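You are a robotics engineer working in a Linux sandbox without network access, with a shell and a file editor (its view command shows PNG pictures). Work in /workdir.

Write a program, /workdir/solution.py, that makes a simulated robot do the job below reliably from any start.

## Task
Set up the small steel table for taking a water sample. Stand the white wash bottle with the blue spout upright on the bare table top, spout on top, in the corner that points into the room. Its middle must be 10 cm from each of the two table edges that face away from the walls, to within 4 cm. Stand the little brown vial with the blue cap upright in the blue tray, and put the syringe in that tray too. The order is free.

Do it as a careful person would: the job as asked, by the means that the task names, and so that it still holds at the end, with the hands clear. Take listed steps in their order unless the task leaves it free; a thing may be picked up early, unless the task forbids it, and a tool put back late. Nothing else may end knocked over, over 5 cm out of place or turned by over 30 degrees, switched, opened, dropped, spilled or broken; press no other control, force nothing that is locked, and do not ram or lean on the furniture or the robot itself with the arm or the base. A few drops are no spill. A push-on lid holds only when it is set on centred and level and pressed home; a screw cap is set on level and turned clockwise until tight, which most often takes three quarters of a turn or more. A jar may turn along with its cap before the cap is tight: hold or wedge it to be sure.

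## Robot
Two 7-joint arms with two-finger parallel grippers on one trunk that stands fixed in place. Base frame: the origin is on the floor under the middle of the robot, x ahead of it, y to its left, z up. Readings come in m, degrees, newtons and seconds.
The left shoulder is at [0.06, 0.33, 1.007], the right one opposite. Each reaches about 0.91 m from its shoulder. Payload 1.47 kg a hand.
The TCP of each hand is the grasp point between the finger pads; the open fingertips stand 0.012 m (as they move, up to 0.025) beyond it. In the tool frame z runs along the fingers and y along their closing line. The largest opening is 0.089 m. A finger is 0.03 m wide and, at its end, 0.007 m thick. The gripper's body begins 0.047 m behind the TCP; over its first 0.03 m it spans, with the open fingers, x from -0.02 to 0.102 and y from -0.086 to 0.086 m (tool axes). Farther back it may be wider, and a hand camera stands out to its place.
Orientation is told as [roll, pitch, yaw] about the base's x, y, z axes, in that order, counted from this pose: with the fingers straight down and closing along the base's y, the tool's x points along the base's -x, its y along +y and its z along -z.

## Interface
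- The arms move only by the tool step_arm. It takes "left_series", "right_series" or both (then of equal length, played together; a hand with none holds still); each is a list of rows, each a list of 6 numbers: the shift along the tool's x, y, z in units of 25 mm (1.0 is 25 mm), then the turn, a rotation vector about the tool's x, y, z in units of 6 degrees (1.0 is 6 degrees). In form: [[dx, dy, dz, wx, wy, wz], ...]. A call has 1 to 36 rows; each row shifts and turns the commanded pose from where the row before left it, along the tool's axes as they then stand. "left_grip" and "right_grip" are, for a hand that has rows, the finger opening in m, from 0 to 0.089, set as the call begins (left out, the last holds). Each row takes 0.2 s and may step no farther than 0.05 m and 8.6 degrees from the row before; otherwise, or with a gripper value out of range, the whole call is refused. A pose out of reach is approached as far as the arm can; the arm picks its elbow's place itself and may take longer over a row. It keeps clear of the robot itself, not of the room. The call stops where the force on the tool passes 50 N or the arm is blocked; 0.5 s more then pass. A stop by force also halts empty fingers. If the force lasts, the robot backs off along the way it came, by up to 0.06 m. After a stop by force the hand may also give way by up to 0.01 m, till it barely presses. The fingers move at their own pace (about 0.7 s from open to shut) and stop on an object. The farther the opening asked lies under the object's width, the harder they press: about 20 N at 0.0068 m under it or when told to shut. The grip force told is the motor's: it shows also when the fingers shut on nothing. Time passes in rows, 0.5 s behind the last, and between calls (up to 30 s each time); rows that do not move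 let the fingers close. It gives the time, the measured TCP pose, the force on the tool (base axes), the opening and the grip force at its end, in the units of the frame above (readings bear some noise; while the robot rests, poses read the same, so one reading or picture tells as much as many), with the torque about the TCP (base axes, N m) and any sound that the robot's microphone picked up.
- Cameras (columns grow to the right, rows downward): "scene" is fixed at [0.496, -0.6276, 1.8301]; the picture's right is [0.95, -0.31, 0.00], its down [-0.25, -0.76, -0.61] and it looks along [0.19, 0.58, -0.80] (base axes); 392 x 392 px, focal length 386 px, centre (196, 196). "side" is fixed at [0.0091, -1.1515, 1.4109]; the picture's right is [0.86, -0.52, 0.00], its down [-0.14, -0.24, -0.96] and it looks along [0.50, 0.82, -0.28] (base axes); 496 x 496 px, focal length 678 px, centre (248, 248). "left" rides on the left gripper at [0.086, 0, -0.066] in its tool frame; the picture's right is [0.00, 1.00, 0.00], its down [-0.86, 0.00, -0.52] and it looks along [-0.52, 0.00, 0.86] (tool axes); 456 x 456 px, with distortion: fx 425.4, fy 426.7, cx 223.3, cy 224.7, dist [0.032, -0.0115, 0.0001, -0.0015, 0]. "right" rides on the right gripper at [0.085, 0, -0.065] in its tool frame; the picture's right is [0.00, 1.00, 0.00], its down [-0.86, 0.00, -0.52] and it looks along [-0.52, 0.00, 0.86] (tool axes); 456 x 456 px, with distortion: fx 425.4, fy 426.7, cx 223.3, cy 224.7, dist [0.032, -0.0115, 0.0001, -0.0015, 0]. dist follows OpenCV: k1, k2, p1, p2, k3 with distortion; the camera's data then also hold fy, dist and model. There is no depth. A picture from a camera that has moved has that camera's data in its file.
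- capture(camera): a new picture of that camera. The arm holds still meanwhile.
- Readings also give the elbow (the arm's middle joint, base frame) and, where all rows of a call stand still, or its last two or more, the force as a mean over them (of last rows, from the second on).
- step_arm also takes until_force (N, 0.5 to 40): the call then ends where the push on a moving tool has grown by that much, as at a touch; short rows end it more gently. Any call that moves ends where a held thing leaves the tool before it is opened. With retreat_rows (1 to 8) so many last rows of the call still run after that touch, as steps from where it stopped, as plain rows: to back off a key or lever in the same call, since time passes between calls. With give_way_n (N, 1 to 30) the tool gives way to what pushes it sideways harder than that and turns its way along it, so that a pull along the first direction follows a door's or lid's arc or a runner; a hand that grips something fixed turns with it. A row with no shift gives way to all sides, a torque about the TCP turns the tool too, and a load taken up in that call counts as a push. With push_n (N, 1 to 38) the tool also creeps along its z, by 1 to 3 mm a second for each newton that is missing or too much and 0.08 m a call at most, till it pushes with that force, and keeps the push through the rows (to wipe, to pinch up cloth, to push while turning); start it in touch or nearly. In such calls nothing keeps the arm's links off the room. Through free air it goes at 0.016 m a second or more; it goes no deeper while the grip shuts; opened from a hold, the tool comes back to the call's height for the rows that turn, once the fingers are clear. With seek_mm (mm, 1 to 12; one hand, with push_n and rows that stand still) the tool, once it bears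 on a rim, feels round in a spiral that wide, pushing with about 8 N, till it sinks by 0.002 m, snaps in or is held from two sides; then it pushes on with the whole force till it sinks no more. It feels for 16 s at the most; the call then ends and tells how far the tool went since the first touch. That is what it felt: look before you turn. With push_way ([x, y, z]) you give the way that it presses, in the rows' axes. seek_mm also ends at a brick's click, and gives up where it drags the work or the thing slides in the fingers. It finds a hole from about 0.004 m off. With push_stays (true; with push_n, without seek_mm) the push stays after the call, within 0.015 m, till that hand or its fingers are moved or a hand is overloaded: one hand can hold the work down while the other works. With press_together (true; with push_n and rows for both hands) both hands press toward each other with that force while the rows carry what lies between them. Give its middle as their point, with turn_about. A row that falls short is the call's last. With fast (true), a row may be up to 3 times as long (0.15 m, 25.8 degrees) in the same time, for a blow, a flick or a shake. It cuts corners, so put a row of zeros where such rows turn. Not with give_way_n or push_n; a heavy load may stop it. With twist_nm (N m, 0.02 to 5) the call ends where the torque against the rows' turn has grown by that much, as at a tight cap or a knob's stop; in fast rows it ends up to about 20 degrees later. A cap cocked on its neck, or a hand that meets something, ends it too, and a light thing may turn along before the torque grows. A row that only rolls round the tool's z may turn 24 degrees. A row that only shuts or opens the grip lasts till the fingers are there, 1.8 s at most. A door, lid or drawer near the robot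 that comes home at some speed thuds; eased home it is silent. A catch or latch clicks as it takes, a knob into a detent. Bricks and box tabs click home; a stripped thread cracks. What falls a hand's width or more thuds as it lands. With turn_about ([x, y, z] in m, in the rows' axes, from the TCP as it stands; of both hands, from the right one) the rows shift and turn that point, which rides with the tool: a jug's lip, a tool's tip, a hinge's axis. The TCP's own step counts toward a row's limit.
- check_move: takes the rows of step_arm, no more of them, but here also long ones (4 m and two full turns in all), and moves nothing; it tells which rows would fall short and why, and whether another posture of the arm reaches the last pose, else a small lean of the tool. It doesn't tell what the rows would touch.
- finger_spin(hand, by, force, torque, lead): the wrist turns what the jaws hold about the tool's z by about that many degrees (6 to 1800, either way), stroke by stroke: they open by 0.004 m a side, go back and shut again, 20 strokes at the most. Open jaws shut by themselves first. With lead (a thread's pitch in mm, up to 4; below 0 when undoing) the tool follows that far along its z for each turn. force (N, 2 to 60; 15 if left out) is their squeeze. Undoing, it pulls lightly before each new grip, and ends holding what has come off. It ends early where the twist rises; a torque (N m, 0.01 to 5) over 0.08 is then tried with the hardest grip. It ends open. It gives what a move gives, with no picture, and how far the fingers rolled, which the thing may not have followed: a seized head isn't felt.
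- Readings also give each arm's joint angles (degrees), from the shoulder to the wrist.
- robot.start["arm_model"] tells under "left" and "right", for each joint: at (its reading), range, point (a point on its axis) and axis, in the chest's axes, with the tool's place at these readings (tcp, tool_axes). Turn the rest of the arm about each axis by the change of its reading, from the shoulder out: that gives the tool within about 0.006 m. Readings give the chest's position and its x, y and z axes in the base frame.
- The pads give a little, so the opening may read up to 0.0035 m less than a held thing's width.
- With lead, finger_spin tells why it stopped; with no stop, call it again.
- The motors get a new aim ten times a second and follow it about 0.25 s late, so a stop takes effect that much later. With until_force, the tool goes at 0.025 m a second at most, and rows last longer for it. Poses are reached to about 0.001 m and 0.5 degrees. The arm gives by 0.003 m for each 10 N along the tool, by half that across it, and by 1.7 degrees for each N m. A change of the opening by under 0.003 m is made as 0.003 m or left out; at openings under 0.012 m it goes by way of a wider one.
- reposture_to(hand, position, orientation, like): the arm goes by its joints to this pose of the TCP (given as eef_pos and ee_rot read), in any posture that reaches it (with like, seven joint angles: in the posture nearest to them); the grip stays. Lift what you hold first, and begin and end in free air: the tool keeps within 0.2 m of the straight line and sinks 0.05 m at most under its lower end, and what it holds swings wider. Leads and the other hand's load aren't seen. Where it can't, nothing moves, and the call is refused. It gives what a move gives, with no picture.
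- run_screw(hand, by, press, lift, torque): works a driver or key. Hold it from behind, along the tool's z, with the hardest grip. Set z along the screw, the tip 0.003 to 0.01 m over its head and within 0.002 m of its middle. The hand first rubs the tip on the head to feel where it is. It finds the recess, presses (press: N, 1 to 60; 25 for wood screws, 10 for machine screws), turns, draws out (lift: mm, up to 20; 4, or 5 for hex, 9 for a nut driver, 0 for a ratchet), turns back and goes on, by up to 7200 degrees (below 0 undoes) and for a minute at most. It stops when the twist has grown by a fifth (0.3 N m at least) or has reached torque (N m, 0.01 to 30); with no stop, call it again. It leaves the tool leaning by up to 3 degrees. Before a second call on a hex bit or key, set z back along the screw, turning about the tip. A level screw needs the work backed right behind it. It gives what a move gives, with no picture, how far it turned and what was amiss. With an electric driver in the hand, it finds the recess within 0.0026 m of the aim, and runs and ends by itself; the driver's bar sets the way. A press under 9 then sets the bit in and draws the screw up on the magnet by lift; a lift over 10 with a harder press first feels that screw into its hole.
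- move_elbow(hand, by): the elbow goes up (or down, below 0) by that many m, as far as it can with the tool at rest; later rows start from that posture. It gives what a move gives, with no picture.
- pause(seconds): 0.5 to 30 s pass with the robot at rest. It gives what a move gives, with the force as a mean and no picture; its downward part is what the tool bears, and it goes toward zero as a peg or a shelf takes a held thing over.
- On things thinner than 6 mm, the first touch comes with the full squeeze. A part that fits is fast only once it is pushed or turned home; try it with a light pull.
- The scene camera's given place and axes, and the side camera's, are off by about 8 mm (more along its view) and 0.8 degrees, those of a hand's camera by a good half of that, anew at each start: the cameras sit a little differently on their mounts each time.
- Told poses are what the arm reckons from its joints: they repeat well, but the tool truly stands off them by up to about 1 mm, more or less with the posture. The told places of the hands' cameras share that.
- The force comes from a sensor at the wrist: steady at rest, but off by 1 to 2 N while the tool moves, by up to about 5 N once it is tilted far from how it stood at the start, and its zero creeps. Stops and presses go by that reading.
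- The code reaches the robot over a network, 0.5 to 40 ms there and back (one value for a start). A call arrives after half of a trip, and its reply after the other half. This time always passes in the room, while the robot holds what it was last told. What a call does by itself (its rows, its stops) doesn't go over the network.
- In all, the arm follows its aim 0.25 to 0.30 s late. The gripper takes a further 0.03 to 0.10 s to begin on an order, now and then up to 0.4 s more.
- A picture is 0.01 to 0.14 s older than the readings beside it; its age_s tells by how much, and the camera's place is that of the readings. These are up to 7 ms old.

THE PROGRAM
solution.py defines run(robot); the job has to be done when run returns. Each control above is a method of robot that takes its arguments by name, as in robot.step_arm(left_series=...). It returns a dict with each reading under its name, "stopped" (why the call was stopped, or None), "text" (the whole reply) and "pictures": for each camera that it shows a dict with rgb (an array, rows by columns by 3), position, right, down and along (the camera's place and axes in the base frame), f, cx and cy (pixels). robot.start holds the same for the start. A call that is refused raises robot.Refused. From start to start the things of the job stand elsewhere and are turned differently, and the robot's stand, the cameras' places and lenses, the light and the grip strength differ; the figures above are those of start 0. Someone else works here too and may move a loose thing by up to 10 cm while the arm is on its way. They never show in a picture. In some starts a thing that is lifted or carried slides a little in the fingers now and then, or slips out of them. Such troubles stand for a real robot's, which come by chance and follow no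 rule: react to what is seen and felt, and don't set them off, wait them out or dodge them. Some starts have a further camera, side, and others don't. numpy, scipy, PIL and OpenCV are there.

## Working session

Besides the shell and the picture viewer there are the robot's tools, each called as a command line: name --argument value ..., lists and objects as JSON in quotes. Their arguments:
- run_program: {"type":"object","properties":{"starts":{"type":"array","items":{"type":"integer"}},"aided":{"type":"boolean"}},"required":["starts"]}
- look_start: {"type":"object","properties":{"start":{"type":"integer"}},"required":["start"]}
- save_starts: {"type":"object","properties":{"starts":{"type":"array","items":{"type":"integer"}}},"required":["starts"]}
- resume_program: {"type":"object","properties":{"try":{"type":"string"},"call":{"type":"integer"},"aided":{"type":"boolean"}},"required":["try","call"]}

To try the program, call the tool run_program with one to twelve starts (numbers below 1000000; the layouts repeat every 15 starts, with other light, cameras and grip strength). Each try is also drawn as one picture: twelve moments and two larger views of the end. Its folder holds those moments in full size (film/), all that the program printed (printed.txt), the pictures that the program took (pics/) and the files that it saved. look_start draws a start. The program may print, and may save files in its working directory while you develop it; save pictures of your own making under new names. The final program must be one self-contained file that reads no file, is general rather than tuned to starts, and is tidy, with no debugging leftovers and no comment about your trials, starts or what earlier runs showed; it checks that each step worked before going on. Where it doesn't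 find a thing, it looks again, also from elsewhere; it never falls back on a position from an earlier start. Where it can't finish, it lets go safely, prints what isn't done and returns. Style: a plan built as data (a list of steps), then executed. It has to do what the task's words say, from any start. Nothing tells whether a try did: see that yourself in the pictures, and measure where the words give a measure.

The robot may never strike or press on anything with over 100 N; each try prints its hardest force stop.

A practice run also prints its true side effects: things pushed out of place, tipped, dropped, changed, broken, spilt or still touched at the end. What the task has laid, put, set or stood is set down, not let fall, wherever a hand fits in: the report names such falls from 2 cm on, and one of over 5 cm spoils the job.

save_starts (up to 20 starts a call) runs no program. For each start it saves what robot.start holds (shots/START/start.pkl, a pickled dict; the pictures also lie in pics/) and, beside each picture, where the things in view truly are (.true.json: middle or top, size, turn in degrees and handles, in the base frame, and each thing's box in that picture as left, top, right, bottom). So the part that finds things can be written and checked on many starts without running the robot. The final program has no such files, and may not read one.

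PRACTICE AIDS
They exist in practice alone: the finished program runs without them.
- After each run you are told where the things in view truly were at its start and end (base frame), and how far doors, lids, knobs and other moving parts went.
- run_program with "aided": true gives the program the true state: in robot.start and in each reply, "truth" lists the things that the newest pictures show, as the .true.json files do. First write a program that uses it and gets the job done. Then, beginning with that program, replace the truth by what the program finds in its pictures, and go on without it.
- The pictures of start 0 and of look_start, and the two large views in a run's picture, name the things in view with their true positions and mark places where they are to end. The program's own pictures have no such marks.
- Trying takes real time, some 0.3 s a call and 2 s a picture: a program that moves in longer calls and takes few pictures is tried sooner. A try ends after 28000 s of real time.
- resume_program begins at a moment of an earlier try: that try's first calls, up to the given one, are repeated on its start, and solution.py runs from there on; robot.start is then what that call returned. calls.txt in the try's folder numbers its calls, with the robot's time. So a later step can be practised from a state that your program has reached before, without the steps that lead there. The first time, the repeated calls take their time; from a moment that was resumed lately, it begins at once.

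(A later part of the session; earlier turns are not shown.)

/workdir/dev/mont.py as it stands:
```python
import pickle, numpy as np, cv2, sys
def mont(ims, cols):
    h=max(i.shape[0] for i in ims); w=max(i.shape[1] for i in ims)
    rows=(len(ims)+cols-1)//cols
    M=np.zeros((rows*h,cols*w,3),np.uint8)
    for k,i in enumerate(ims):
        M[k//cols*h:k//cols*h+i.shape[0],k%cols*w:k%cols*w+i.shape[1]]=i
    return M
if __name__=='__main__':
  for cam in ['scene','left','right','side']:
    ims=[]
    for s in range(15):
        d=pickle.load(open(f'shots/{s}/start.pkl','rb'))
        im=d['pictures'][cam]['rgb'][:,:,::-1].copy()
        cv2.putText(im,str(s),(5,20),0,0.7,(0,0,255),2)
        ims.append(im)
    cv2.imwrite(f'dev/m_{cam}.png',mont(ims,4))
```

View /workdir/dev/m_right.png

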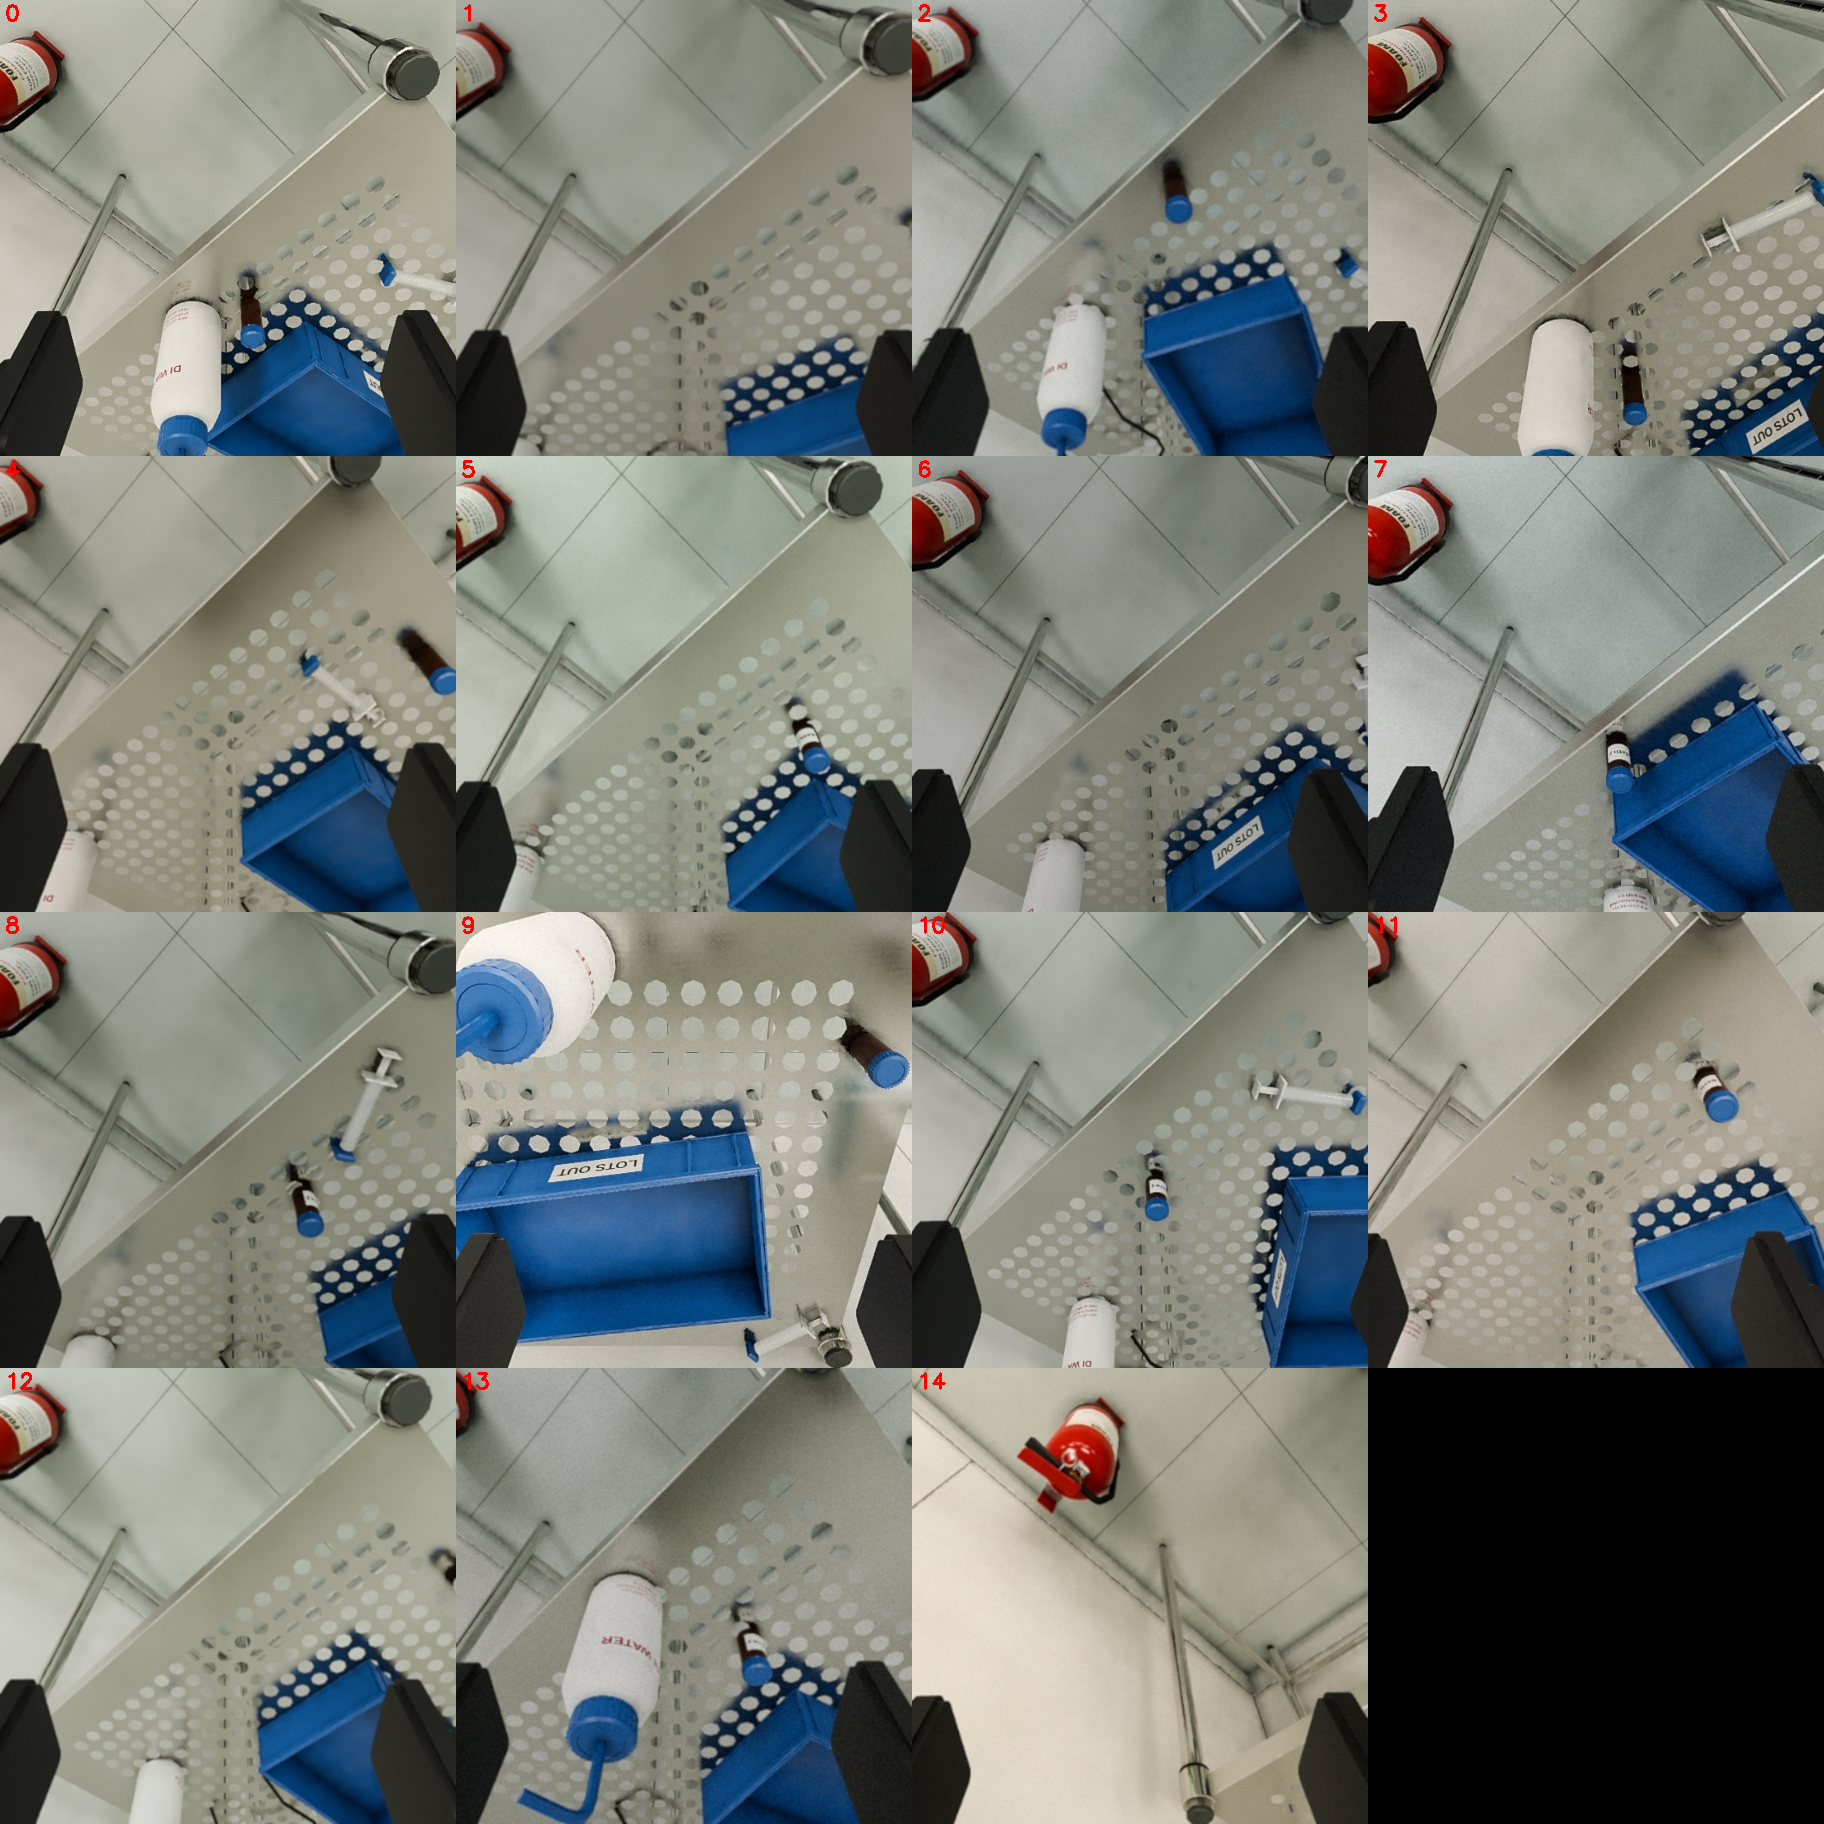

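look_start --start 9

```text
time: 0.0
left_eef_pos: [0.3167, -0.0488, 1.1674]
left_ee_rot: [0.0, 0.0, 0.1]
left_wrist_force: [0.0, 0.0, 0.0]
left_ft_torque: [0.0, 0.0, 0.0]
left_gripper_width: 0.0887
left_finger_force: 0.0
left_joint angles: [54.0, -0.6, 1.8, 84.4, 0.0, 96.2, -124.1]
left_elbow: [0.088, 0.289, 1.3011]
right_eef_pos: [0.3042, -0.4174, 1.1574]
right_ee_rot: [0.4, -0.2, 0.2]
right_wrist_force: [0.0, 0.0, 0.0]
right_ft_torque: [0.0, 0.0, 0.0]
right_gripper_width: 0.0887
right_finger_force: 0.0
right_joint angles: [-63.6, -44.3, 22.8, 117.6, 16.5, 103.9, 137.0]
right_elbow: [0.0029, -0.1689, 1.251]
chest position: [0.0, -0.0, 1.007]
chest axes: [[1.0, 0.0, 0.0], [0.0, 1.0, 0.0], [0.0, 0.0, 1.0]]
pictures: runs/002_start9/pics/000_scene.png, runs/002_start9/pics/000_right.png, runs/002_start9/pics/000_left.png, runs/002_start9/pics/000_side.png
```

```bash
cd /workdir; python3 -c "
import pickle
for s in range(20):
    d=pickle.load(open(f'shots/{s}/start.pkl','rb'))
    print(s,[ (c,p['f'],p['cx'],p['cy'],p['rgb'].shape[0], 'dist' in p) for c,p in d['pictures'].items()], d['left_joint angles'], d['right_joint angles'])
" | head -16
cat > solution.py <<'E'
import numpy as np, pickle, time
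from scipy.spatial.transform import Rotation as Rot, Slerp
R0=np.diag([-1.,1,-1])
class B:
    def __init__(s,robot): s.r=robot; s.last=robot.start; s.log=[]
    def pose(s,h):
        return np.array(s.last[h+'_eef_pos']), Rot.from_euler('xyz',s.last[h+'_ee_rot'],degrees=True).as_matrix()@R0
    def go(s,h,p,R,**kw):
        p0,Ra=s.pose(h); p=np.array(p,float)
        rv=Rot.from_matrix(Ra.T@R).as_rotvec()
        n=int(max(1,np.ceil(np.linalg.norm(p-p0)/0.03),np.ceil(np.degrees(np.linalg.norm(rv))/7)))
        rows=[];Rc=Ra
        for i in range(n):
            rows.append(list(Rc.T@(p-p0)/n/0.025)+list(np.degrees(rv/n)/6)); Rc=Rc@Rot.from_rotvec(rv/n).as_matrix()
        rows=[[float(x) for x in r] for r in rows]
        c=s.r.check_move(**{h+'_series':rows}); print('CHECK',{k:v for k,v in c.items() if k!='pictures'})
        t=time.time()
        s.last=s.r.step_arm(**{h+'_series':rows},**kw)
        pp,RR=s.pose(h)
        print(h,'n',n,'t',s.last['time'],'err',np.round(pp-p,4),np.degrees(Rot.from_matrix(RR.T@R).magnitude()).round(2),s.last['stopped'],list(s.last['pictures']),s.last[h+'_joint angles'],round(time.time()-t,2))
        s.log.append(s.last)
    def cap(s,c):
        r=s.r.capture(camera=c); s.log.append(r); print('cap',list(r.keys()),list(r['pictures']))
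def ori(az,tilt,spin=180):
    return Rot.from_euler('z',az,degrees=True).as_matrix()@Rot.from_euler('y',-tilt,degrees=True).as_matrix()@Rot.from_euler('z',spin,degrees=True).as_matrix()@R0
def run(robot):
    b=B(robot)
    print([m for m in dir(robot) if not m.startswith('_')])
    b.go('right',[0.35,-0.3,1.25],ori(0,0,-90)); print(b.last['text'])
    b.go('right',[0.45,-0.3,1.25],ori(10,20,180)); b.cap('right'); b.cap('scene'); b.cap('side')
    b.go('right',[0.6,-0.2,1.25],ori(10,35,180)); b.cap('right'); b.cap('side')
    b.go('right',[0.5,-0.02,1.25],ori(30,35,180)); b.cap('right'); b.cap('side')
    b.go('right',[0.35,-0.25,1.3],ori(40,90,180)); b.cap('right'); b.cap('side'); b.cap('scene')
    b.go('right',[0.35,-0.25,1.3],ori(60,100,180)); b.cap('right'); b.cap('side'); b.cap('scene')
    pickle.dump(b.log,open('log.pkl','wb'))
E
```

```text
0 [('scene', 386.0, 196.0, 196.0, 392, False), ('right', 425.4, 223.3, 224.7, 456, True), ('left', 425.4, 223.3, 224.7, 456, True), ('side', 677.9, 248.0, 248.0, 496, False)] [42.1, -11.8, 3.4, 83.7, 0.7, 108.0, -134.2] [62.3, -28.6, -22.8, 105.8, -10.9, 100.7, -140.0]
1 [('scene', 358.8, 196.0, 196.0, 392, False), ('right', 425.4, 223.3, 224.7, 456, True), ('left', 425.4, 223.3, 224.7, 456, True), ('side', 364.4, 248.0, 248.0, 496, False)] [59.5, -29.1, -20.9, 99.0, -10.6, 108.2, -142.3] [52.9, -15.9, -14.2, 103.6, -3.9, 91.8, -140.9]
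2 [('scene', 336.4, 196.0, 196.0, 392, False), ('right', 425.4, 223.3, 224.7, 456, True), ('left', 425.4, 223.3, 224.7, 456, True), ('side', 681.4, 248.0, 248.0, 496, False)] [67.5, -24.2, -26.2, 108.5, -10.5, 93.4, -137.3] [58.4, -17.1, -19.9, 90.5, -6.0, 105.6, -142.3]
3 [('scene', 428.3, 196.0, 196.0, 392, False), ('right', 425.4, 223.3, 224.7, 456, True), ('left', 425.4, 223.3, 224.7, 456, True), ('side', 681.4, 248.0, 248.0, 496, False)] [40.5, -14.3, -4.1, 100.1, -1.0, 94.2, -143.5] [63.5, -36.2, -23.7, 112.6, -13.9, 100.8, -138.7]
4 [('scene', 397.5, 196.0, 196.0, 392, False), ('right', 425.4, 223.3, 224.7, 456, True), ('left', 425.4, 223.3, 224.7, 456, True), ('side', 384.0, 248.0, 248.0, 496, False)] [39.1, -10.0, -1.6, 91.4, -0.3, 98.6, -142.6] [66.2, -23.5, -25.1, 96.8, -10.2, 104.4, -139.4]
5 [('scene', 360.5, 196.0, 196.0, 392, False), ('right', 425.4, 223.3, 224.7, 456, True), ('left', 425.4, 223.3, 224.7, 456, True), ('side', 371.8, 248.0, 248.0, 496, False)] [67.2, -26.1, -25.7, 102.8, -11.2, 100.7, -138.4] [42.5, -11.1, -5.4, 90.7, -1.0, 100.4, -143.0]
6 [('scene', 364.4, 196.0, 196.0, 392, False), ('right', 425.4, 223.3, 224.7, 456, True), ('left', 425.4, 223.3, 224.7, 456, True), ('side', 681.4, 248.0, 248.0, 496, False)] [67.9, -25.0, -26.4, 106.6, -10.9, 96.0, -137.5] [71.2, -30.3, -27.8, 104.1, -14.0, 102.8, -136.5]
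7 [('scene', 401.5, 196.0, 196.0, 392, False), ('right', 425.4, 223.3, 224.7, 456, True), ('left', 425.4, 223.3, 224.7, 456, True), ('side', 681.4, 248.0, 248.0, 496, False)] [41.7, -15.5, -5.2, 104.1, -1.4, 91.4, -143.3] [62.7, -37.8, -23.5, 115.7, -14.3, 99.4, -138.7]
8 [('scene', 434.4, 196.0, 196.0, 392, False), ('right', 425.4, 223.3, 224.7, 456, True), ('left', 425.4, 223.3, 224.7, 456, True), ('side', 383.2, 248.0, 248.0, 496, False)] [37.9, -11.2, 7.5, 84.2, 1.5, 106.9, -134.2] [67.8, -40.4, -25.1, 111.8, -16.6, 105.1, -136.4]
9 [('scene', 424.6, 196.0, 196.0, 392, False), ('right', 425.4, 223.3, 224.7, 456, True), ('left', 425.4, 223.3, 224.7, 456, True), ('side', 681.4, 248.0, 248.0, 496, False)] [54.0, -0.6, 1.8, 84.4, 0.0, 96.2, -124.1] [-63.6, -44.3, 22.8, 117.6, 16.5, 103.9, 137.0]
10 [('scene', 322.1, 196.0, 196.0, 392, False), ('right', 425.4, 223.3, 224.7, 456, True), ('left', 425.4, 223.3, 224.7, 456, True), ('side', 681.4, 248.0, 248.0, 496, False)] [53.0, -13.5, -15.7, 86.0, -3.8, 106.9, -143.5] [63.7, -17.5, -23.7, 88.6, -7.3, 107.2, -141.2]
11 [('scene', 417.5, 196.0, 196.0, 392, False), ('right', 425.4, 223.3, 224.7, 456, True), ('left', 425.4, 223.3, 224.7, 456, True), ('side', 417.7, 248.0, 248.0, 496, False)] [36.8, -20.3, -4.0, 104.7, -1.4, 95.6, -147.0] [42.2, -11.6, -4.7, 94.0, -1.0, 97.5, -142.6]
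12 [('scene', 332.8, 196.0, 196.0, 392, False), ('right', 425.4, 223.3, 224.7, 456, True), ('left', 425.4, 223.3, 224.7, 456, True), ('side', 681.4, 248.0, 248.0, 496, False)] [58.3, -23.7, -20.1, 96.7, -8.3, 105.6, -142.6] [42.8, -11.8, -6.8, 87.5, -1.5, 104.2, -144.1]
13 [('scene', 538.5, 196.0, 196.0, 392, False), ('right', 425.4, 223.3, 224.7, 456, True), ('left', 425.4, 223.3, 224.7, 456, True), ('side', 412.4, 248.0, 248.0, 496, False)] [55.1, -28.1, -18.5, 111.7, -8.6, 95.1, -142.1] [41.1, -12.2, -3.0, 101.2, -0.6, 91.0, -141.9]
14 [('scene', 454.4, 196.0, 196.0, 392, False), ('right', 425.4, 223.3, 224.7, 456, True), ('left', 425.4, 223.3, 224.7, 456, True), ('side', 681.4, 248.0, 248.0, 496, False)] [59.9, -29.5, -21.6, 113.2, -10.6, 94.5, -140.1] [-47.3, -13.1, 4.6, 100.9, 1.1, 92.1, 137.4]
15 [('scene', 364.7, 196.0, 196.0, 392, False), ('right', 425.4, 223.3, 224.7, 456, True), ('left', 425.4, 223.3, 224.7, 456, True), ('side', 681.4, 248.0, 248.0, 496, False)] [65.7, -23.2, -25.0, 108.2, -9.6, 93.0, -138.0] [72.8, -26.9, -28.4, 93.0, -13.3, 110.6, -137.7]
```

run_program --starts '[0]' --aided true

```text
start 0: the program ran to its end; ended at 15 s after 25 calls; force stops 0; side effects: none; picture: runs/003_start0/film.png
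truly, at the start (base frame, m): sample vial middle [0.616, -0.151, 0.88], turned 45.0 degrees; blue parts tray top [0.816, -0.033, 0.854], turned 48.0 degrees; filter syringe middle [0.575, 0.06, 0.861], turned 74.0 degrees; wash bottle middle [0.645, -0.225, 0.965], turned -37.0 degrees; service table top [0.785, -0.064, 0.85], turned 135.0 degrees; water polisher flush button middle [0.433, 0.391, 1.06], slid to -0.0 (shut 0.0, open 0.003); water polisher power switch middle [0.346, 0.473, 1.06], turned to 90.0 degrees (shut 0.0, open 90.0)
truly, at the end (base frame, m): sample vial middle [0.616, -0.151, 0.88], turned 45.0 degrees; blue parts tray top [0.816, -0.033, 0.854], turned 48.0 degrees; filter syringe middle [0.575, 0.06, 0.861], turned 74.0 degrees; wash bottle middle [0.645, -0.225, 0.965], turned -37.0 degrees; service table top [0.785, -0.064, 0.85], turned 135.0 degrees; water polisher flush button middle [0.433, 0.391, 1.06], slid to -0.0 (shut 0.0, open 0.003); water polisher power switch middle [0.346, 0.473, 1.06], turned to 90.0 degrees (shut 0.0, open 90.0)
truly, parts that move: water polisher flush button slides from 0 (shut) to 3 (open) mm: -0 at the start, -0 to -0 on the way, -0 at the end; water polisher power switch turns from 0 (shut) to 90 (open) degrees: 90 at the start, 90 to 90 on the way, 90 at the end
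 'centre': [0.575, 0.06, 0.861], 'size': [0.12, 0.032, 0.022], 'yaw': 74.0, 'tilt': 0, 'foot_top_z': [0.85, 0.872]}, {'name': 'wash bottle', 'centre': [0.645, -0.225, 0.965], 'size': [0.08, 0.072, 0.23], 'yaw': -37.0, 'tilt': 0, 'foot_top_z': [0.85, 1.08]}, {'name': 'service table', 'top': [0.785, -0.064, 0.85], 'size': [0.64, 0.5], 'yaw': 135.0}, {'name': 'water polisher flush button', 'centre': [0.433, 0.391, 1.06], 'handles': [[0.431, 0.388, 1.06]], 'moves': 'slides', 'axis': [0.71, 0.71, 0.0], 'now': -0.0, 'shut_open': [0.0, 0.003]}, {'name': 'water polisher power switch', 'centre': [0.346, 0.473, 1.06], 'handles': [[0.341, 0.468, 1.06]], 'moves': 'turns', 'axis': [0.71, 0.71, 0.0], 'pivot': [0.354, 0.481, 1.06], 'now': 90.0, 'shut_open': [0.0, 90.0]}]}
right n 10 t 12.8 err [-0.0002  0.0004 -0.0017] 0.22 None [] [41.1, -84.2, -22.1, 160.2, 4.1, 13.8, -25.9] 3.13
cap ['stopped', 'text', 'taken', 'truth', 'pictures'] ['right']
cap ['stopped', 'text', 'taken', 'truth', 'pictures'] ['side']
cap ['stopped', 'text', 'taken', 'truth', 'pictures'] ['scene']
CHECK {'stopped': None, 'text': 'every row is in reach', 'every row is in reach': '', 'truth': [{'name': 'sample vial', 'centre': [0.616, -0.151, 0.88], 'size': [0.027, 0.027, 0.06], 'yaw': 45.0, 'tilt': 0, 'foot_top_z': [0.85, 0.91]}, {'name': 'blue parts tray', 'top': [0.816, -0.033, 0.854], 'size': [0.288, 0.188], 'yaw': 48.0}, {'name': 'filter syringe', 'centre': [0.575, 0.06, 0.861], 'size': [0.12, 0.032, 0.022], 'yaw': 74.0, 'tilt': 0, 'foot_top_z': [0.85, 0.872]}, {'name': 'wash bottle', 'centre': [0.645, -0.225, 0.965], 'size': [0.08, 0.072, 0.23], 'yaw': -37.0, 'tilt': 0, 'foot_top_z': [0.85, 1.08]}, {'name': 'service table', 'top': [0.785, -0.064, 0.85], 'size': [0.64, 0.5], 'yaw': 135.0}, {'name': 'water polisher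 flush button', 'centre': [0.433, 0.391, 1.06], 'handles': [[0.431, 0.388, 1.06]], 'moves': 'slides', 'axis': [0.71, 0.71, 0.0], 'now': -0.0, 'shut_open': [0.0, 0.003]}, {'name': 'water polisher power switch', 'centre': [0.346, 0.473, 1.06], 'handles': [[0.341, 0.468, 1.06]], 'moves': 'turns', 'axis': [0.71, 0.71, 0.0], 'pivot': [0.354, 0.481, 1.06], 'now': 90.0, 'shut_open': [0.0, 90.0]}]}
right n 4 t 14.4 err [ 0.0003  0.0001 -0.0006] 0.25 None [] [62.3, -96.1, -39.3, 158.0, 3.1, 17.7, -42.4] 1.91
cap ['stopped', 'text', 'taken', 'truth', 'pictures'] ['right']
cap ['stopped', 'text', 'taken', 'truth', 'pictures'] ['side']
cap ['stopped', 'text', 'taken', 'truth', 'pictures'] ['scene']
```

```bash
cd /workdir; ls runs/003_start0 runs/003_start0/pics; cut -c1-220 runs/003_start0/printed.txt | grep -v "^cap"; cat runs/003_start0/calls.txt | head -8 | cut -c1-200
python3 - <<'E'
import pickle,cv2,sys
sys.path.insert(0,'dev')
from mont import mont
L=pickle.load(open('runs/003_start0/log.pkl','rb'))
ims=[]
for r in L:
    for c,p in r['pictures'].items():
        ims.append(p['rgb'][:,:,::-1].copy())
print(L[2]['text'][:600])
cv2.imwrite('dev/a.png',mont(ims,4))
E
```

```text
runs/003_start0:
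calls.txt
film
film.png
log.pkl
pics
printed.txt
solution.py

runs/003_start0/pics:
000_left.json
000_left.png
000_right.json
000_right.png
000_scene.json
000_scene.png
000_side.json
000_side.png
006_right.json
006_right.png
007_scene.json
007_scene.png
008_side.json
008_side.png
011_right.json
011_right.png
012_side.json
012_side.png
015_right.json
015_right.png
016_side.json
016_side.png
020_right.json
020_right.png
021_side.json
021_side.png
022_scene.json
022_scene.png
025_right.json
025_right.png
026_side.json
026_side.png
027_scene.json
027_scene.png
['Refused', 'start']
CHECK {'stopped': None, 'text': 'every row is in reach', 'every row is in reach': '', 'truth': [{'name': 'sample vial', 'centre': [0.616, -0.151, 0.88], 'size': [0.027, 0.027, 0.06], 'yaw': 45.0, 'tilt': 0, 'foot_top_z':
right n 13 t 3.2 err [0.0006 0.0007 0.0002] 0.25 None [] [35.9, -25.9, -17.6, 91.6, -8.5, 113.3, -73.2] 3.62
time: 3.2
left_eef_pos: [0.3151, 0.0629, 1.2374]
left_ee_rot: [0.0, 0.0, 0.2]
left_wrist_force: [0.2, 0.0, 0.3]
left_ft_torque: [0.0, 0.03, 0.0]
left_gripper_width: 0.0887
left_finger_force: 0.1
left_joint angles: [42.1, -11.8, 3.3, 83.7, 0.7, 108.0, -134.2]
left_elbow: [0.0519, 0.3331, 1.305]
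right_eef_pos: [0.3506, -0.2993, 1.2502]
right_ee_rot: [-0.1, -0.2, -90.1]
right_wrist_force: [-0.5, 0.1, -0.2]
right_ft_torque: [-0.02, -0.07, 0.01]
right_gripper_width: 0.0887
right_finger_force: 0.1
right_joint angles: [35.9, -25.9, -17.6, 91.6, -8.5, 113.3, -73.2]
right_elbow: [0.002, -0.3922, 1.2919]
right joints allow a turn about the tool's z of: [270.0, -170.0]
chest position: [-0.0, 0.0002, 1.0071]
chest axes: [[1.0, 0.0, 0.0], [0.0, 1.0, 0.0], [0.0, 0.0, 1.0]]
CHECK {'stopped': None, 'text': 'every row is in reach', 'every row is in reach': '', 'truth': [{'name': 'sample vial', 'centre': [0.616, -0.151, 0.88], 'size': [0.027, 0.027, 0.06], 'yaw': 45.0, 'tilt': 0, 'foot_top_z':
right n 12 t 6.2 err [-0.0009 -0.0006  0.0003] 0.41 None [] [18.3, -26.0, -10.0, 100.8, -3.6, 84.5, -1.8] 4.06
CHECK {'stopped': None, 'text': 'every row is in reach', 'every row is in reach': '', 'truth': [{'name': 'sample vial', 'centre': [0.616, -0.151, 0.88], 'size': [0.027, 0.027, 0.06], 'yaw': 45.0, 'tilt': 0, 'foot_top_z':
right n 7 t 8.2 err [0.0004 0.0005 0.0001] 0.22 None [] [20.0, -6.7, -4.9, 91.9, -4.0, 60.1, 5.8] 2.27
CHECK {'stopped': None, 'text': 'every row is in reach', 'every row is in reach': '', 'truth': [{'name': 'sample vial', 'centre': [0.616, -0.151, 0.88], 'size': [0.027, 0.027, 0.06], 'yaw': 45.0, 'tilt': 0, 'foot_top_z':
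right n 7 t 10.2 err [-0.0008 -0.0001 -0.0006] 0.38 None [] [28.9, -10.4, 6.8, 95.9, -2.8, 59.7, 6.3] 2.38
CHECK {'stopped': None, 'text': 'every row is in reach', 'every row is in reach': '', 'truth': [{'name': 'sample vial', 'centre': [0.616, -0.151, 0.88], 'size': [0.027, 0.027, 0.06], 'yaw': 45.0, 'tilt': 0, 'foot_top_z':
right n 10 t 12.8 err [-0.0002  0.0004 -0.0017] 0.22 None [] [41.1, -84.2, -22.1, 160.2, 4.1, 13.8, -25.9] 3.13
CHECK {'stopped': None, 'text': 'every row is in reach', 'every row is in reach': '', 'truth': [{'name': 'sample vial', 'centre': [0.616, -0.151, 0.88], 'size': [0.027, 0.027, 0.06], 'yaw': 45.0, 'tilt': 0, 'foot_top_z':
right n 4 t 14.4 err [ 0.0003  0.0001 -0.0006] 0.25 None [] [62.3, -96.1, -39.3, 158.0, 3.1, 17.7, -42.4] 1.91
1 0.0 s check_move
2 3.2 s step_arm
3 3.2 s check_move
4 6.2 s step_arm
5 6.2 s capture
6 6.2 s capture
7 6.2 s capture
8 6.3 s check_move
taken
```

View /workdir/dev/a.png

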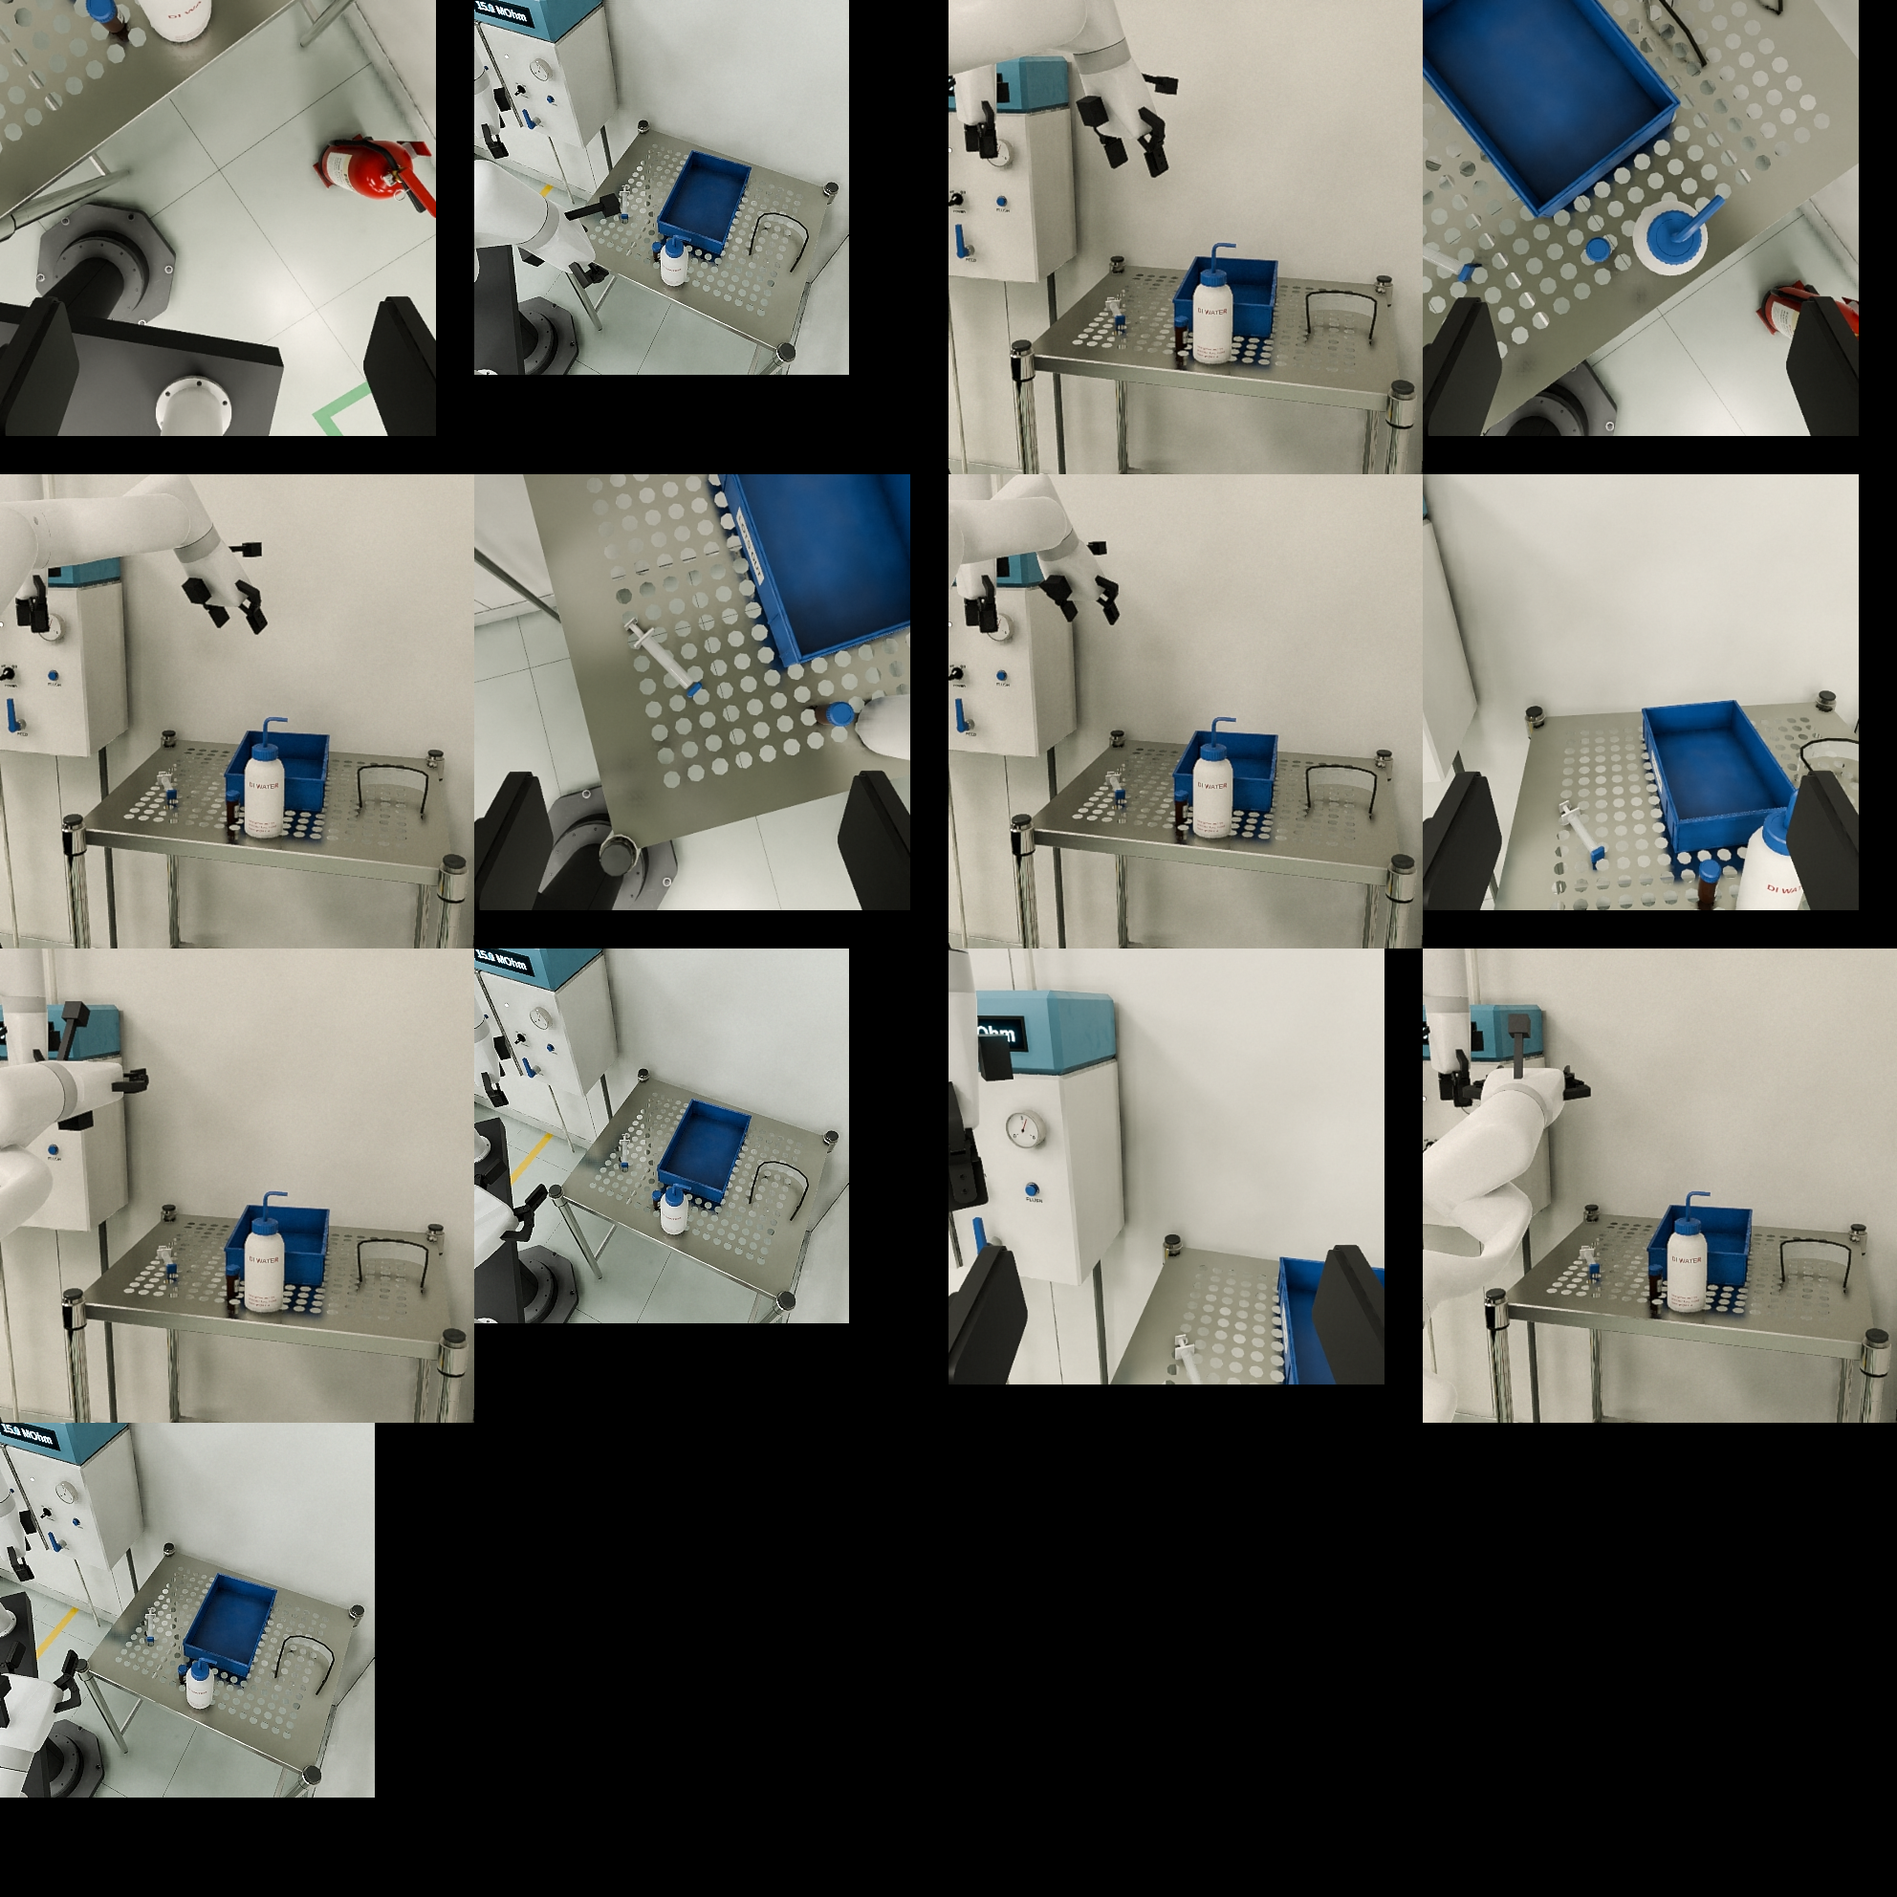

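```bash
cd /workdir; cat > dev/probe_base.py <<'E'
import numpy as np, pickle, time
from scipy.spatial.transform import Rotation as Rot, Slerp
R0=np.diag([-1.,1,-1])
CAM=np.array([0.0855,0,-0.0655]); ALONG=np.array([-0.5165,0,0.8563])
class B:
    def __init__(s,robot): s.r=robot; s.last=robot.start; s.log=[]; s.truth={t['name']:t for t in robot.start.get('truth',[])}
    def pose(s,h):
        return np.array(s.last[h+'_eef_pos']), Rot.from_euler('xyz',s.last[h+'_ee_rot'],degrees=True).as_matrix()@R0
    def go(s,h,p,R,step=0.04,**kw):
        p0,Ra=s.pose(h); p=np.array(p,float)
        rv=Rot.from_matrix(Ra.T@R).as_rotvec()
        n=int(max(1,np.ceil(np.linalg.norm(p-p0)/step),np.ceil(np.degrees(np.linalg.norm(rv))/8)))
        rows=[];Rc=Ra
        for i in range(n):
            rows.append(list(Rc.T@(p-p0)/n/0.025)+list(np.degrees(rv/n)/6)); Rc=Rc@Rot.from_rotvec(rv/n).as_matrix()
        rows=[[float(x) for x in r] for r in rows]
        s.last=s.r.step_arm(**{h+'_series':rows},**kw)
        pp,RR=s.pose(h)
        print(h,'n',n,'t',s.last['time'],'err',np.round(pp-p,4),np.degrees(Rot.from_matrix(RR.T@R).magnitude()).round(2),s.last['stopped'],s.last[h+'_joint angles'],s.last[h+'_wrist_force'],s.last[h+'_gripper_width'],s.last[h+'_finger_force'])
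        s.log.append(s.last)
    def grip(s,h,w):
        s.last=s.r.step_arm(**{h+'_series':[[0]*6],h+'_grip':w}); print('grip',w,s.last[h+'_gripper_width'],s.last[h+'_finger_force'],s.last[h+'_wrist_force'],s.last['time'])
    def cap(s,c,tag=''):
        r=s.r.capture(camera=c); r=dict(r); r['tag']=tag; r['state']={k:v for k,v in s.last.items() if k not in('pictures','truth','text')}; s.log.append(r)
        s.truth.update({t['name']:t for t in r.get('truth',[])})
    def look(s,h,target,dist,R,tag=''):
        s.go(h,np.array(target)-R@(ALONG*dist+CAM),R); s.cap(h,tag)
def ori(az,tilt,spin=180):
    return Rot.from_euler('z',az,degrees=True).as_matrix()@Rot.from_euler('y',-tilt,degrees=True).as_matrix()@Rot.from_euler('z',spin,degrees=True).as_matrix()@R0
E
cat dev/probe_base.py > solution.py; cat >> solution.py <<'E'
def run(robot):
    b=B(robot)
    b.go('right',[0.35,-0.3,1.25],ori(0,0,-90))
    b.go('right',[0.40,-0.3,1.25],ori(10,20,180))
    b.go('left',[0.30,0.15,1.25],ori(0,0,90))
    b.go('left',[0.36,0.15,1.25],ori(-20,20,180))
    # gripper side view
    b.go('right',[0.50,-0.22,1.20],ori(0,0,180))
    b.look('left',[0.50,-0.22,1.30],0.42,ori(-80,110),'grip side')
    b.go('right',[0.50,-0.22,1.20],ori(0,0,-90)); b.cap('left','grip front')
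    b.grip('right',0.04); b.cap('left','grip front 40'); b.cap('right','fingers 40')
    b.grip('right',0.0); b.cap('left','grip front 0'); b.cap('right','fingers 0')
    b.grip('right',0.089)
    b.go('left',[0.40,0.12,1.25],ori(-30,35))
    b.go('right',[0.40,-0.35,1.25],ori(0,30))
    S=b.truth['filter syringe']['centre']; V=b.truth['sample vial']['centre']; W=b.truth['wash bottle']['centre']
    b.look('left',S,0.20,ori(-16,31),'syr top')
    b.look('left',S,0.22,ori(-16,80),'syr side')
    b.go('left',[0.40,0.12,1.2],ori(-30,60))
    b.look('left',V,0.25,ori(-50,85),'vial side')
    b.go('left',[0.40,0.12,1.2],ori(-30,60))
    b.go('left',[0.36,0.18,1.25],ori(-20,30))
    b.go('right',[0.42,-0.35,1.15],ori(25,80))
    b.look('right',W,0.33,ori(35,110),'bottle side')
    b.go('right',[0.42,-0.35,1.25],ori(25,60))
    b.look('right',W,0.33,ori(10,31),'bottle top')
    b.look('right',[0.95,-0.25,0.87],0.4,ori(5,60),'glasses')
    b.look('right',[0.95,-0.25,0.87],0.5,ori(5,85),'glasses')
    b.look('right',[0.85,-0.05,0.87],0.5,ori(20,45),'tray')
    pickle.dump(b.log,open('log.pkl','wb'))
E
```

```text
(no output)
```

run_program --starts '[0]' --aided true

```text
start 0: the program ran to its end; ended at 60 s after 39 calls; force stops 0; side effects: none; picture: runs/004_start0/film.png
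truly, at the start (base frame, m): sample vial middle [0.616, -0.151, 0.88], turned 45.0 degrees; blue parts tray top [0.816, -0.033, 0.854], turned 48.0 degrees; filter syringe middle [0.575, 0.06, 0.861], turned 74.0 degrees; wash bottle middle [0.645, -0.225, 0.965], turned -37.0 degrees; service table top [0.785, -0.064, 0.85], turned 135.0 degrees; water polisher flush button middle [0.433, 0.391, 1.06], slid to -0.0 (shut 0.0, open 0.003); water polisher power switch middle [0.346, 0.473, 1.06], turned to 90.0 degrees (shut 0.0, open 90.0)
truly, at the end (base frame, m): sample vial middle [0.616, -0.151, 0.88], turned 45.0 degrees; blue parts tray top [0.816, -0.033, 0.854], turned 48.0 degrees; filter syringe middle [0.575, 0.06, 0.861], turned 74.0 degrees; wash bottle middle [0.646, -0.223, 0.965], turned -14.0 degrees; service table top [0.785, -0.064, 0.85], turned 135.0 degrees; water polisher flush button middle [0.433, 0.391, 1.06], slid to -0.0 (shut 0.0, open 0.003); water polisher power switch middle [0.346, 0.473, 1.06], turned to 90.0 degrees (shut 0.0, open 90.0); parts tray middle [0.816, -0.033, 0.885], turned 48.0 degrees; water polisher feed valve middle [0.341, 0.44, 0.951], turned to 90.0 degrees (shut 0.0, open 90.0)
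truly, parts that move: water polisher flush button slides from 0 (shut) to 3 (open) mm: -0 at the start, -0 to -0 on the way, -0 at the end; water polisher power switch turns from 0 (shut) to 90 (open) degrees: 90 at the start, 90 to 90 on the way, 90 at the end; water polisher feed valve turns from 0 (shut) to 90 (open) degrees: 90 at the start, 90 to 90 on the way, 90 at the end
.61 stopped in row 14 (left hand): the arm was blocked (forearm on something outside); the commanded pose is now the measured one [82.8, -57.6, -43.8, 133.2, 77.5, 24.8, -106.8] [0.6, 0.2, 0.2] 0.0887 0.0
right n 12 t 20.6 err [ 0.0005  0.0004 -0.0015] 0.1 None [14.2, 1.5, -0.1, 76.6, -0.1, 102.0, -75.9] [-0.1, -0.2, -0.3] 0.0887 0.0
grip 0.04 0.0396 0.1 [-0.3, -0.1, -0.1] 21.8
grip 0.0 0.0 16.5 [-0.2, -0.3, -0.7] 23.0
grip 0.089 0.0887 0.0 [-0.3, -0.1, -0.3] 24.4
left n 11 t 27.2 err [-0.0001  0.0001 -0.0005] 0.16 None [10.7, -37.3, 12.6, 116.1, 12.6, 65.7, -8.3] [0.7, 0.6, 0.6] 0.0887 0.0
right n 12 t 30.3 err [-0.0007  0.0007 -0.0003] 0.1 None [-6.7, -42.2, 0.9, 116.7, 3.6, 75.8, -5.9] [0.1, -0.3, 0.4] 0.0887 0.0
left n 9 t 32.7 err [0.0001 0.0003 0.0009] 0.27 None [-6.3, -2.1, 35.3, 132.1, -16.0, 19.9, 26.8] [0.6, 0.0, 1.1] 0.0887 0.0
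left n 7 t 35.8 err [ 0.0002 -0.0004 -0.    ] 0.58 None [-63.6, -73.2, 110.4, 163.3, 15.3, -60.6, 70.1] [0.4, 0.5, 0.1] 0.0887 0.1
left n 8 t 39.7 err [ 0.0004  0.002  -0.0011] 0.45 None [-77.6, 44.1, 153.3, 126.1, 110.5, -59.4, -116.0] [0.3, 0.5, 0.6] 0.0887 0.2
left n 9 t 41.8 err [-0.0297  0.0419  0.0675] 8.63 stopped in row 9 (left hand): the arm was blocked; the commanded pose is now the measured one [-39.4, 47.6, 84.5, 150.9, 8.5, -57.5, -51.2] [-0.1, 0.0, 0.5] 0.0887 0.1
left n 7 t 43.8 err [ 0.0007  0.0009 -0.0004] 0.38 None [-86.9, 40.4, 157.0, 124.7, 116.6, -53.7, -119.8] [0.5, 0.7, 0.9] 0.0887 0.0
left n 4 t 45.1 err [0.0005 0.0001 0.0001] 0.28 None [-70.3, 24.9, 137.3, 84.2, 142.0, -90.4, -142.1] [-0.2, 0.4, 0.5] 0.0887 0.0
right n 7 t 47.1 err [0.0001 0.0011 0.    ] 0.1 None [25.3, -76.2, -35.8, 170.1, 16.8, 6.9, -52.4] [0.3, -0.4, 0.7] 0.0887 0.1
right n 5 t 48.8 err [ 0.0002 -0.0013  0.    ] 0.14 None [36.8, -111.4, -118.9, 165.9, -2.1, 11.9, -117.6] [-0.5, -0.2, 0.8] 0.0887 0.1
right n 8 t 51.1 err [-0.0007  0.0003  0.0003] 0.36 None [15.5, -58.7, -20.0, 139.4, 12.1, 43.1, -33.6] [0.3, -0.5, 0.4] 0.0887 0.0
right n 6 t 52.9 err [ 0.0014 -0.0004  0.0014] 0.44 None [9.3, -6.5, 0.9, 98.7, -0.5, 56.7, 0.3] [-0.3, -0.5, 0.6] 0.0887 0.1
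right n 5 t 55.2 err [-0.0012  0.0001 -0.0012] 0.32 None [6.6, 15.0, -1.4, 105.2, 1.4, 0.0, -0.9] [0.3, -0.6, 0.2] 0.0887 0.0
right n 5 t 56.8 err [-0.     -0.0002  0.019 ] 2.8 None [4.3, 3.2, 1.2, 148.9, 0.6, -59.1, 1.6] [-1.2, -1.6, 26.0] 0.0892 0.2
right n 7 t 60.3 err [ 0.003   0.0042 -0.0296] 2.46 None [-20.4, 28.5, 59.5, 69.3, -36.5, 53.6, 16.5] [0.3, -0.5, 0.2] 0.0887 0.1
```

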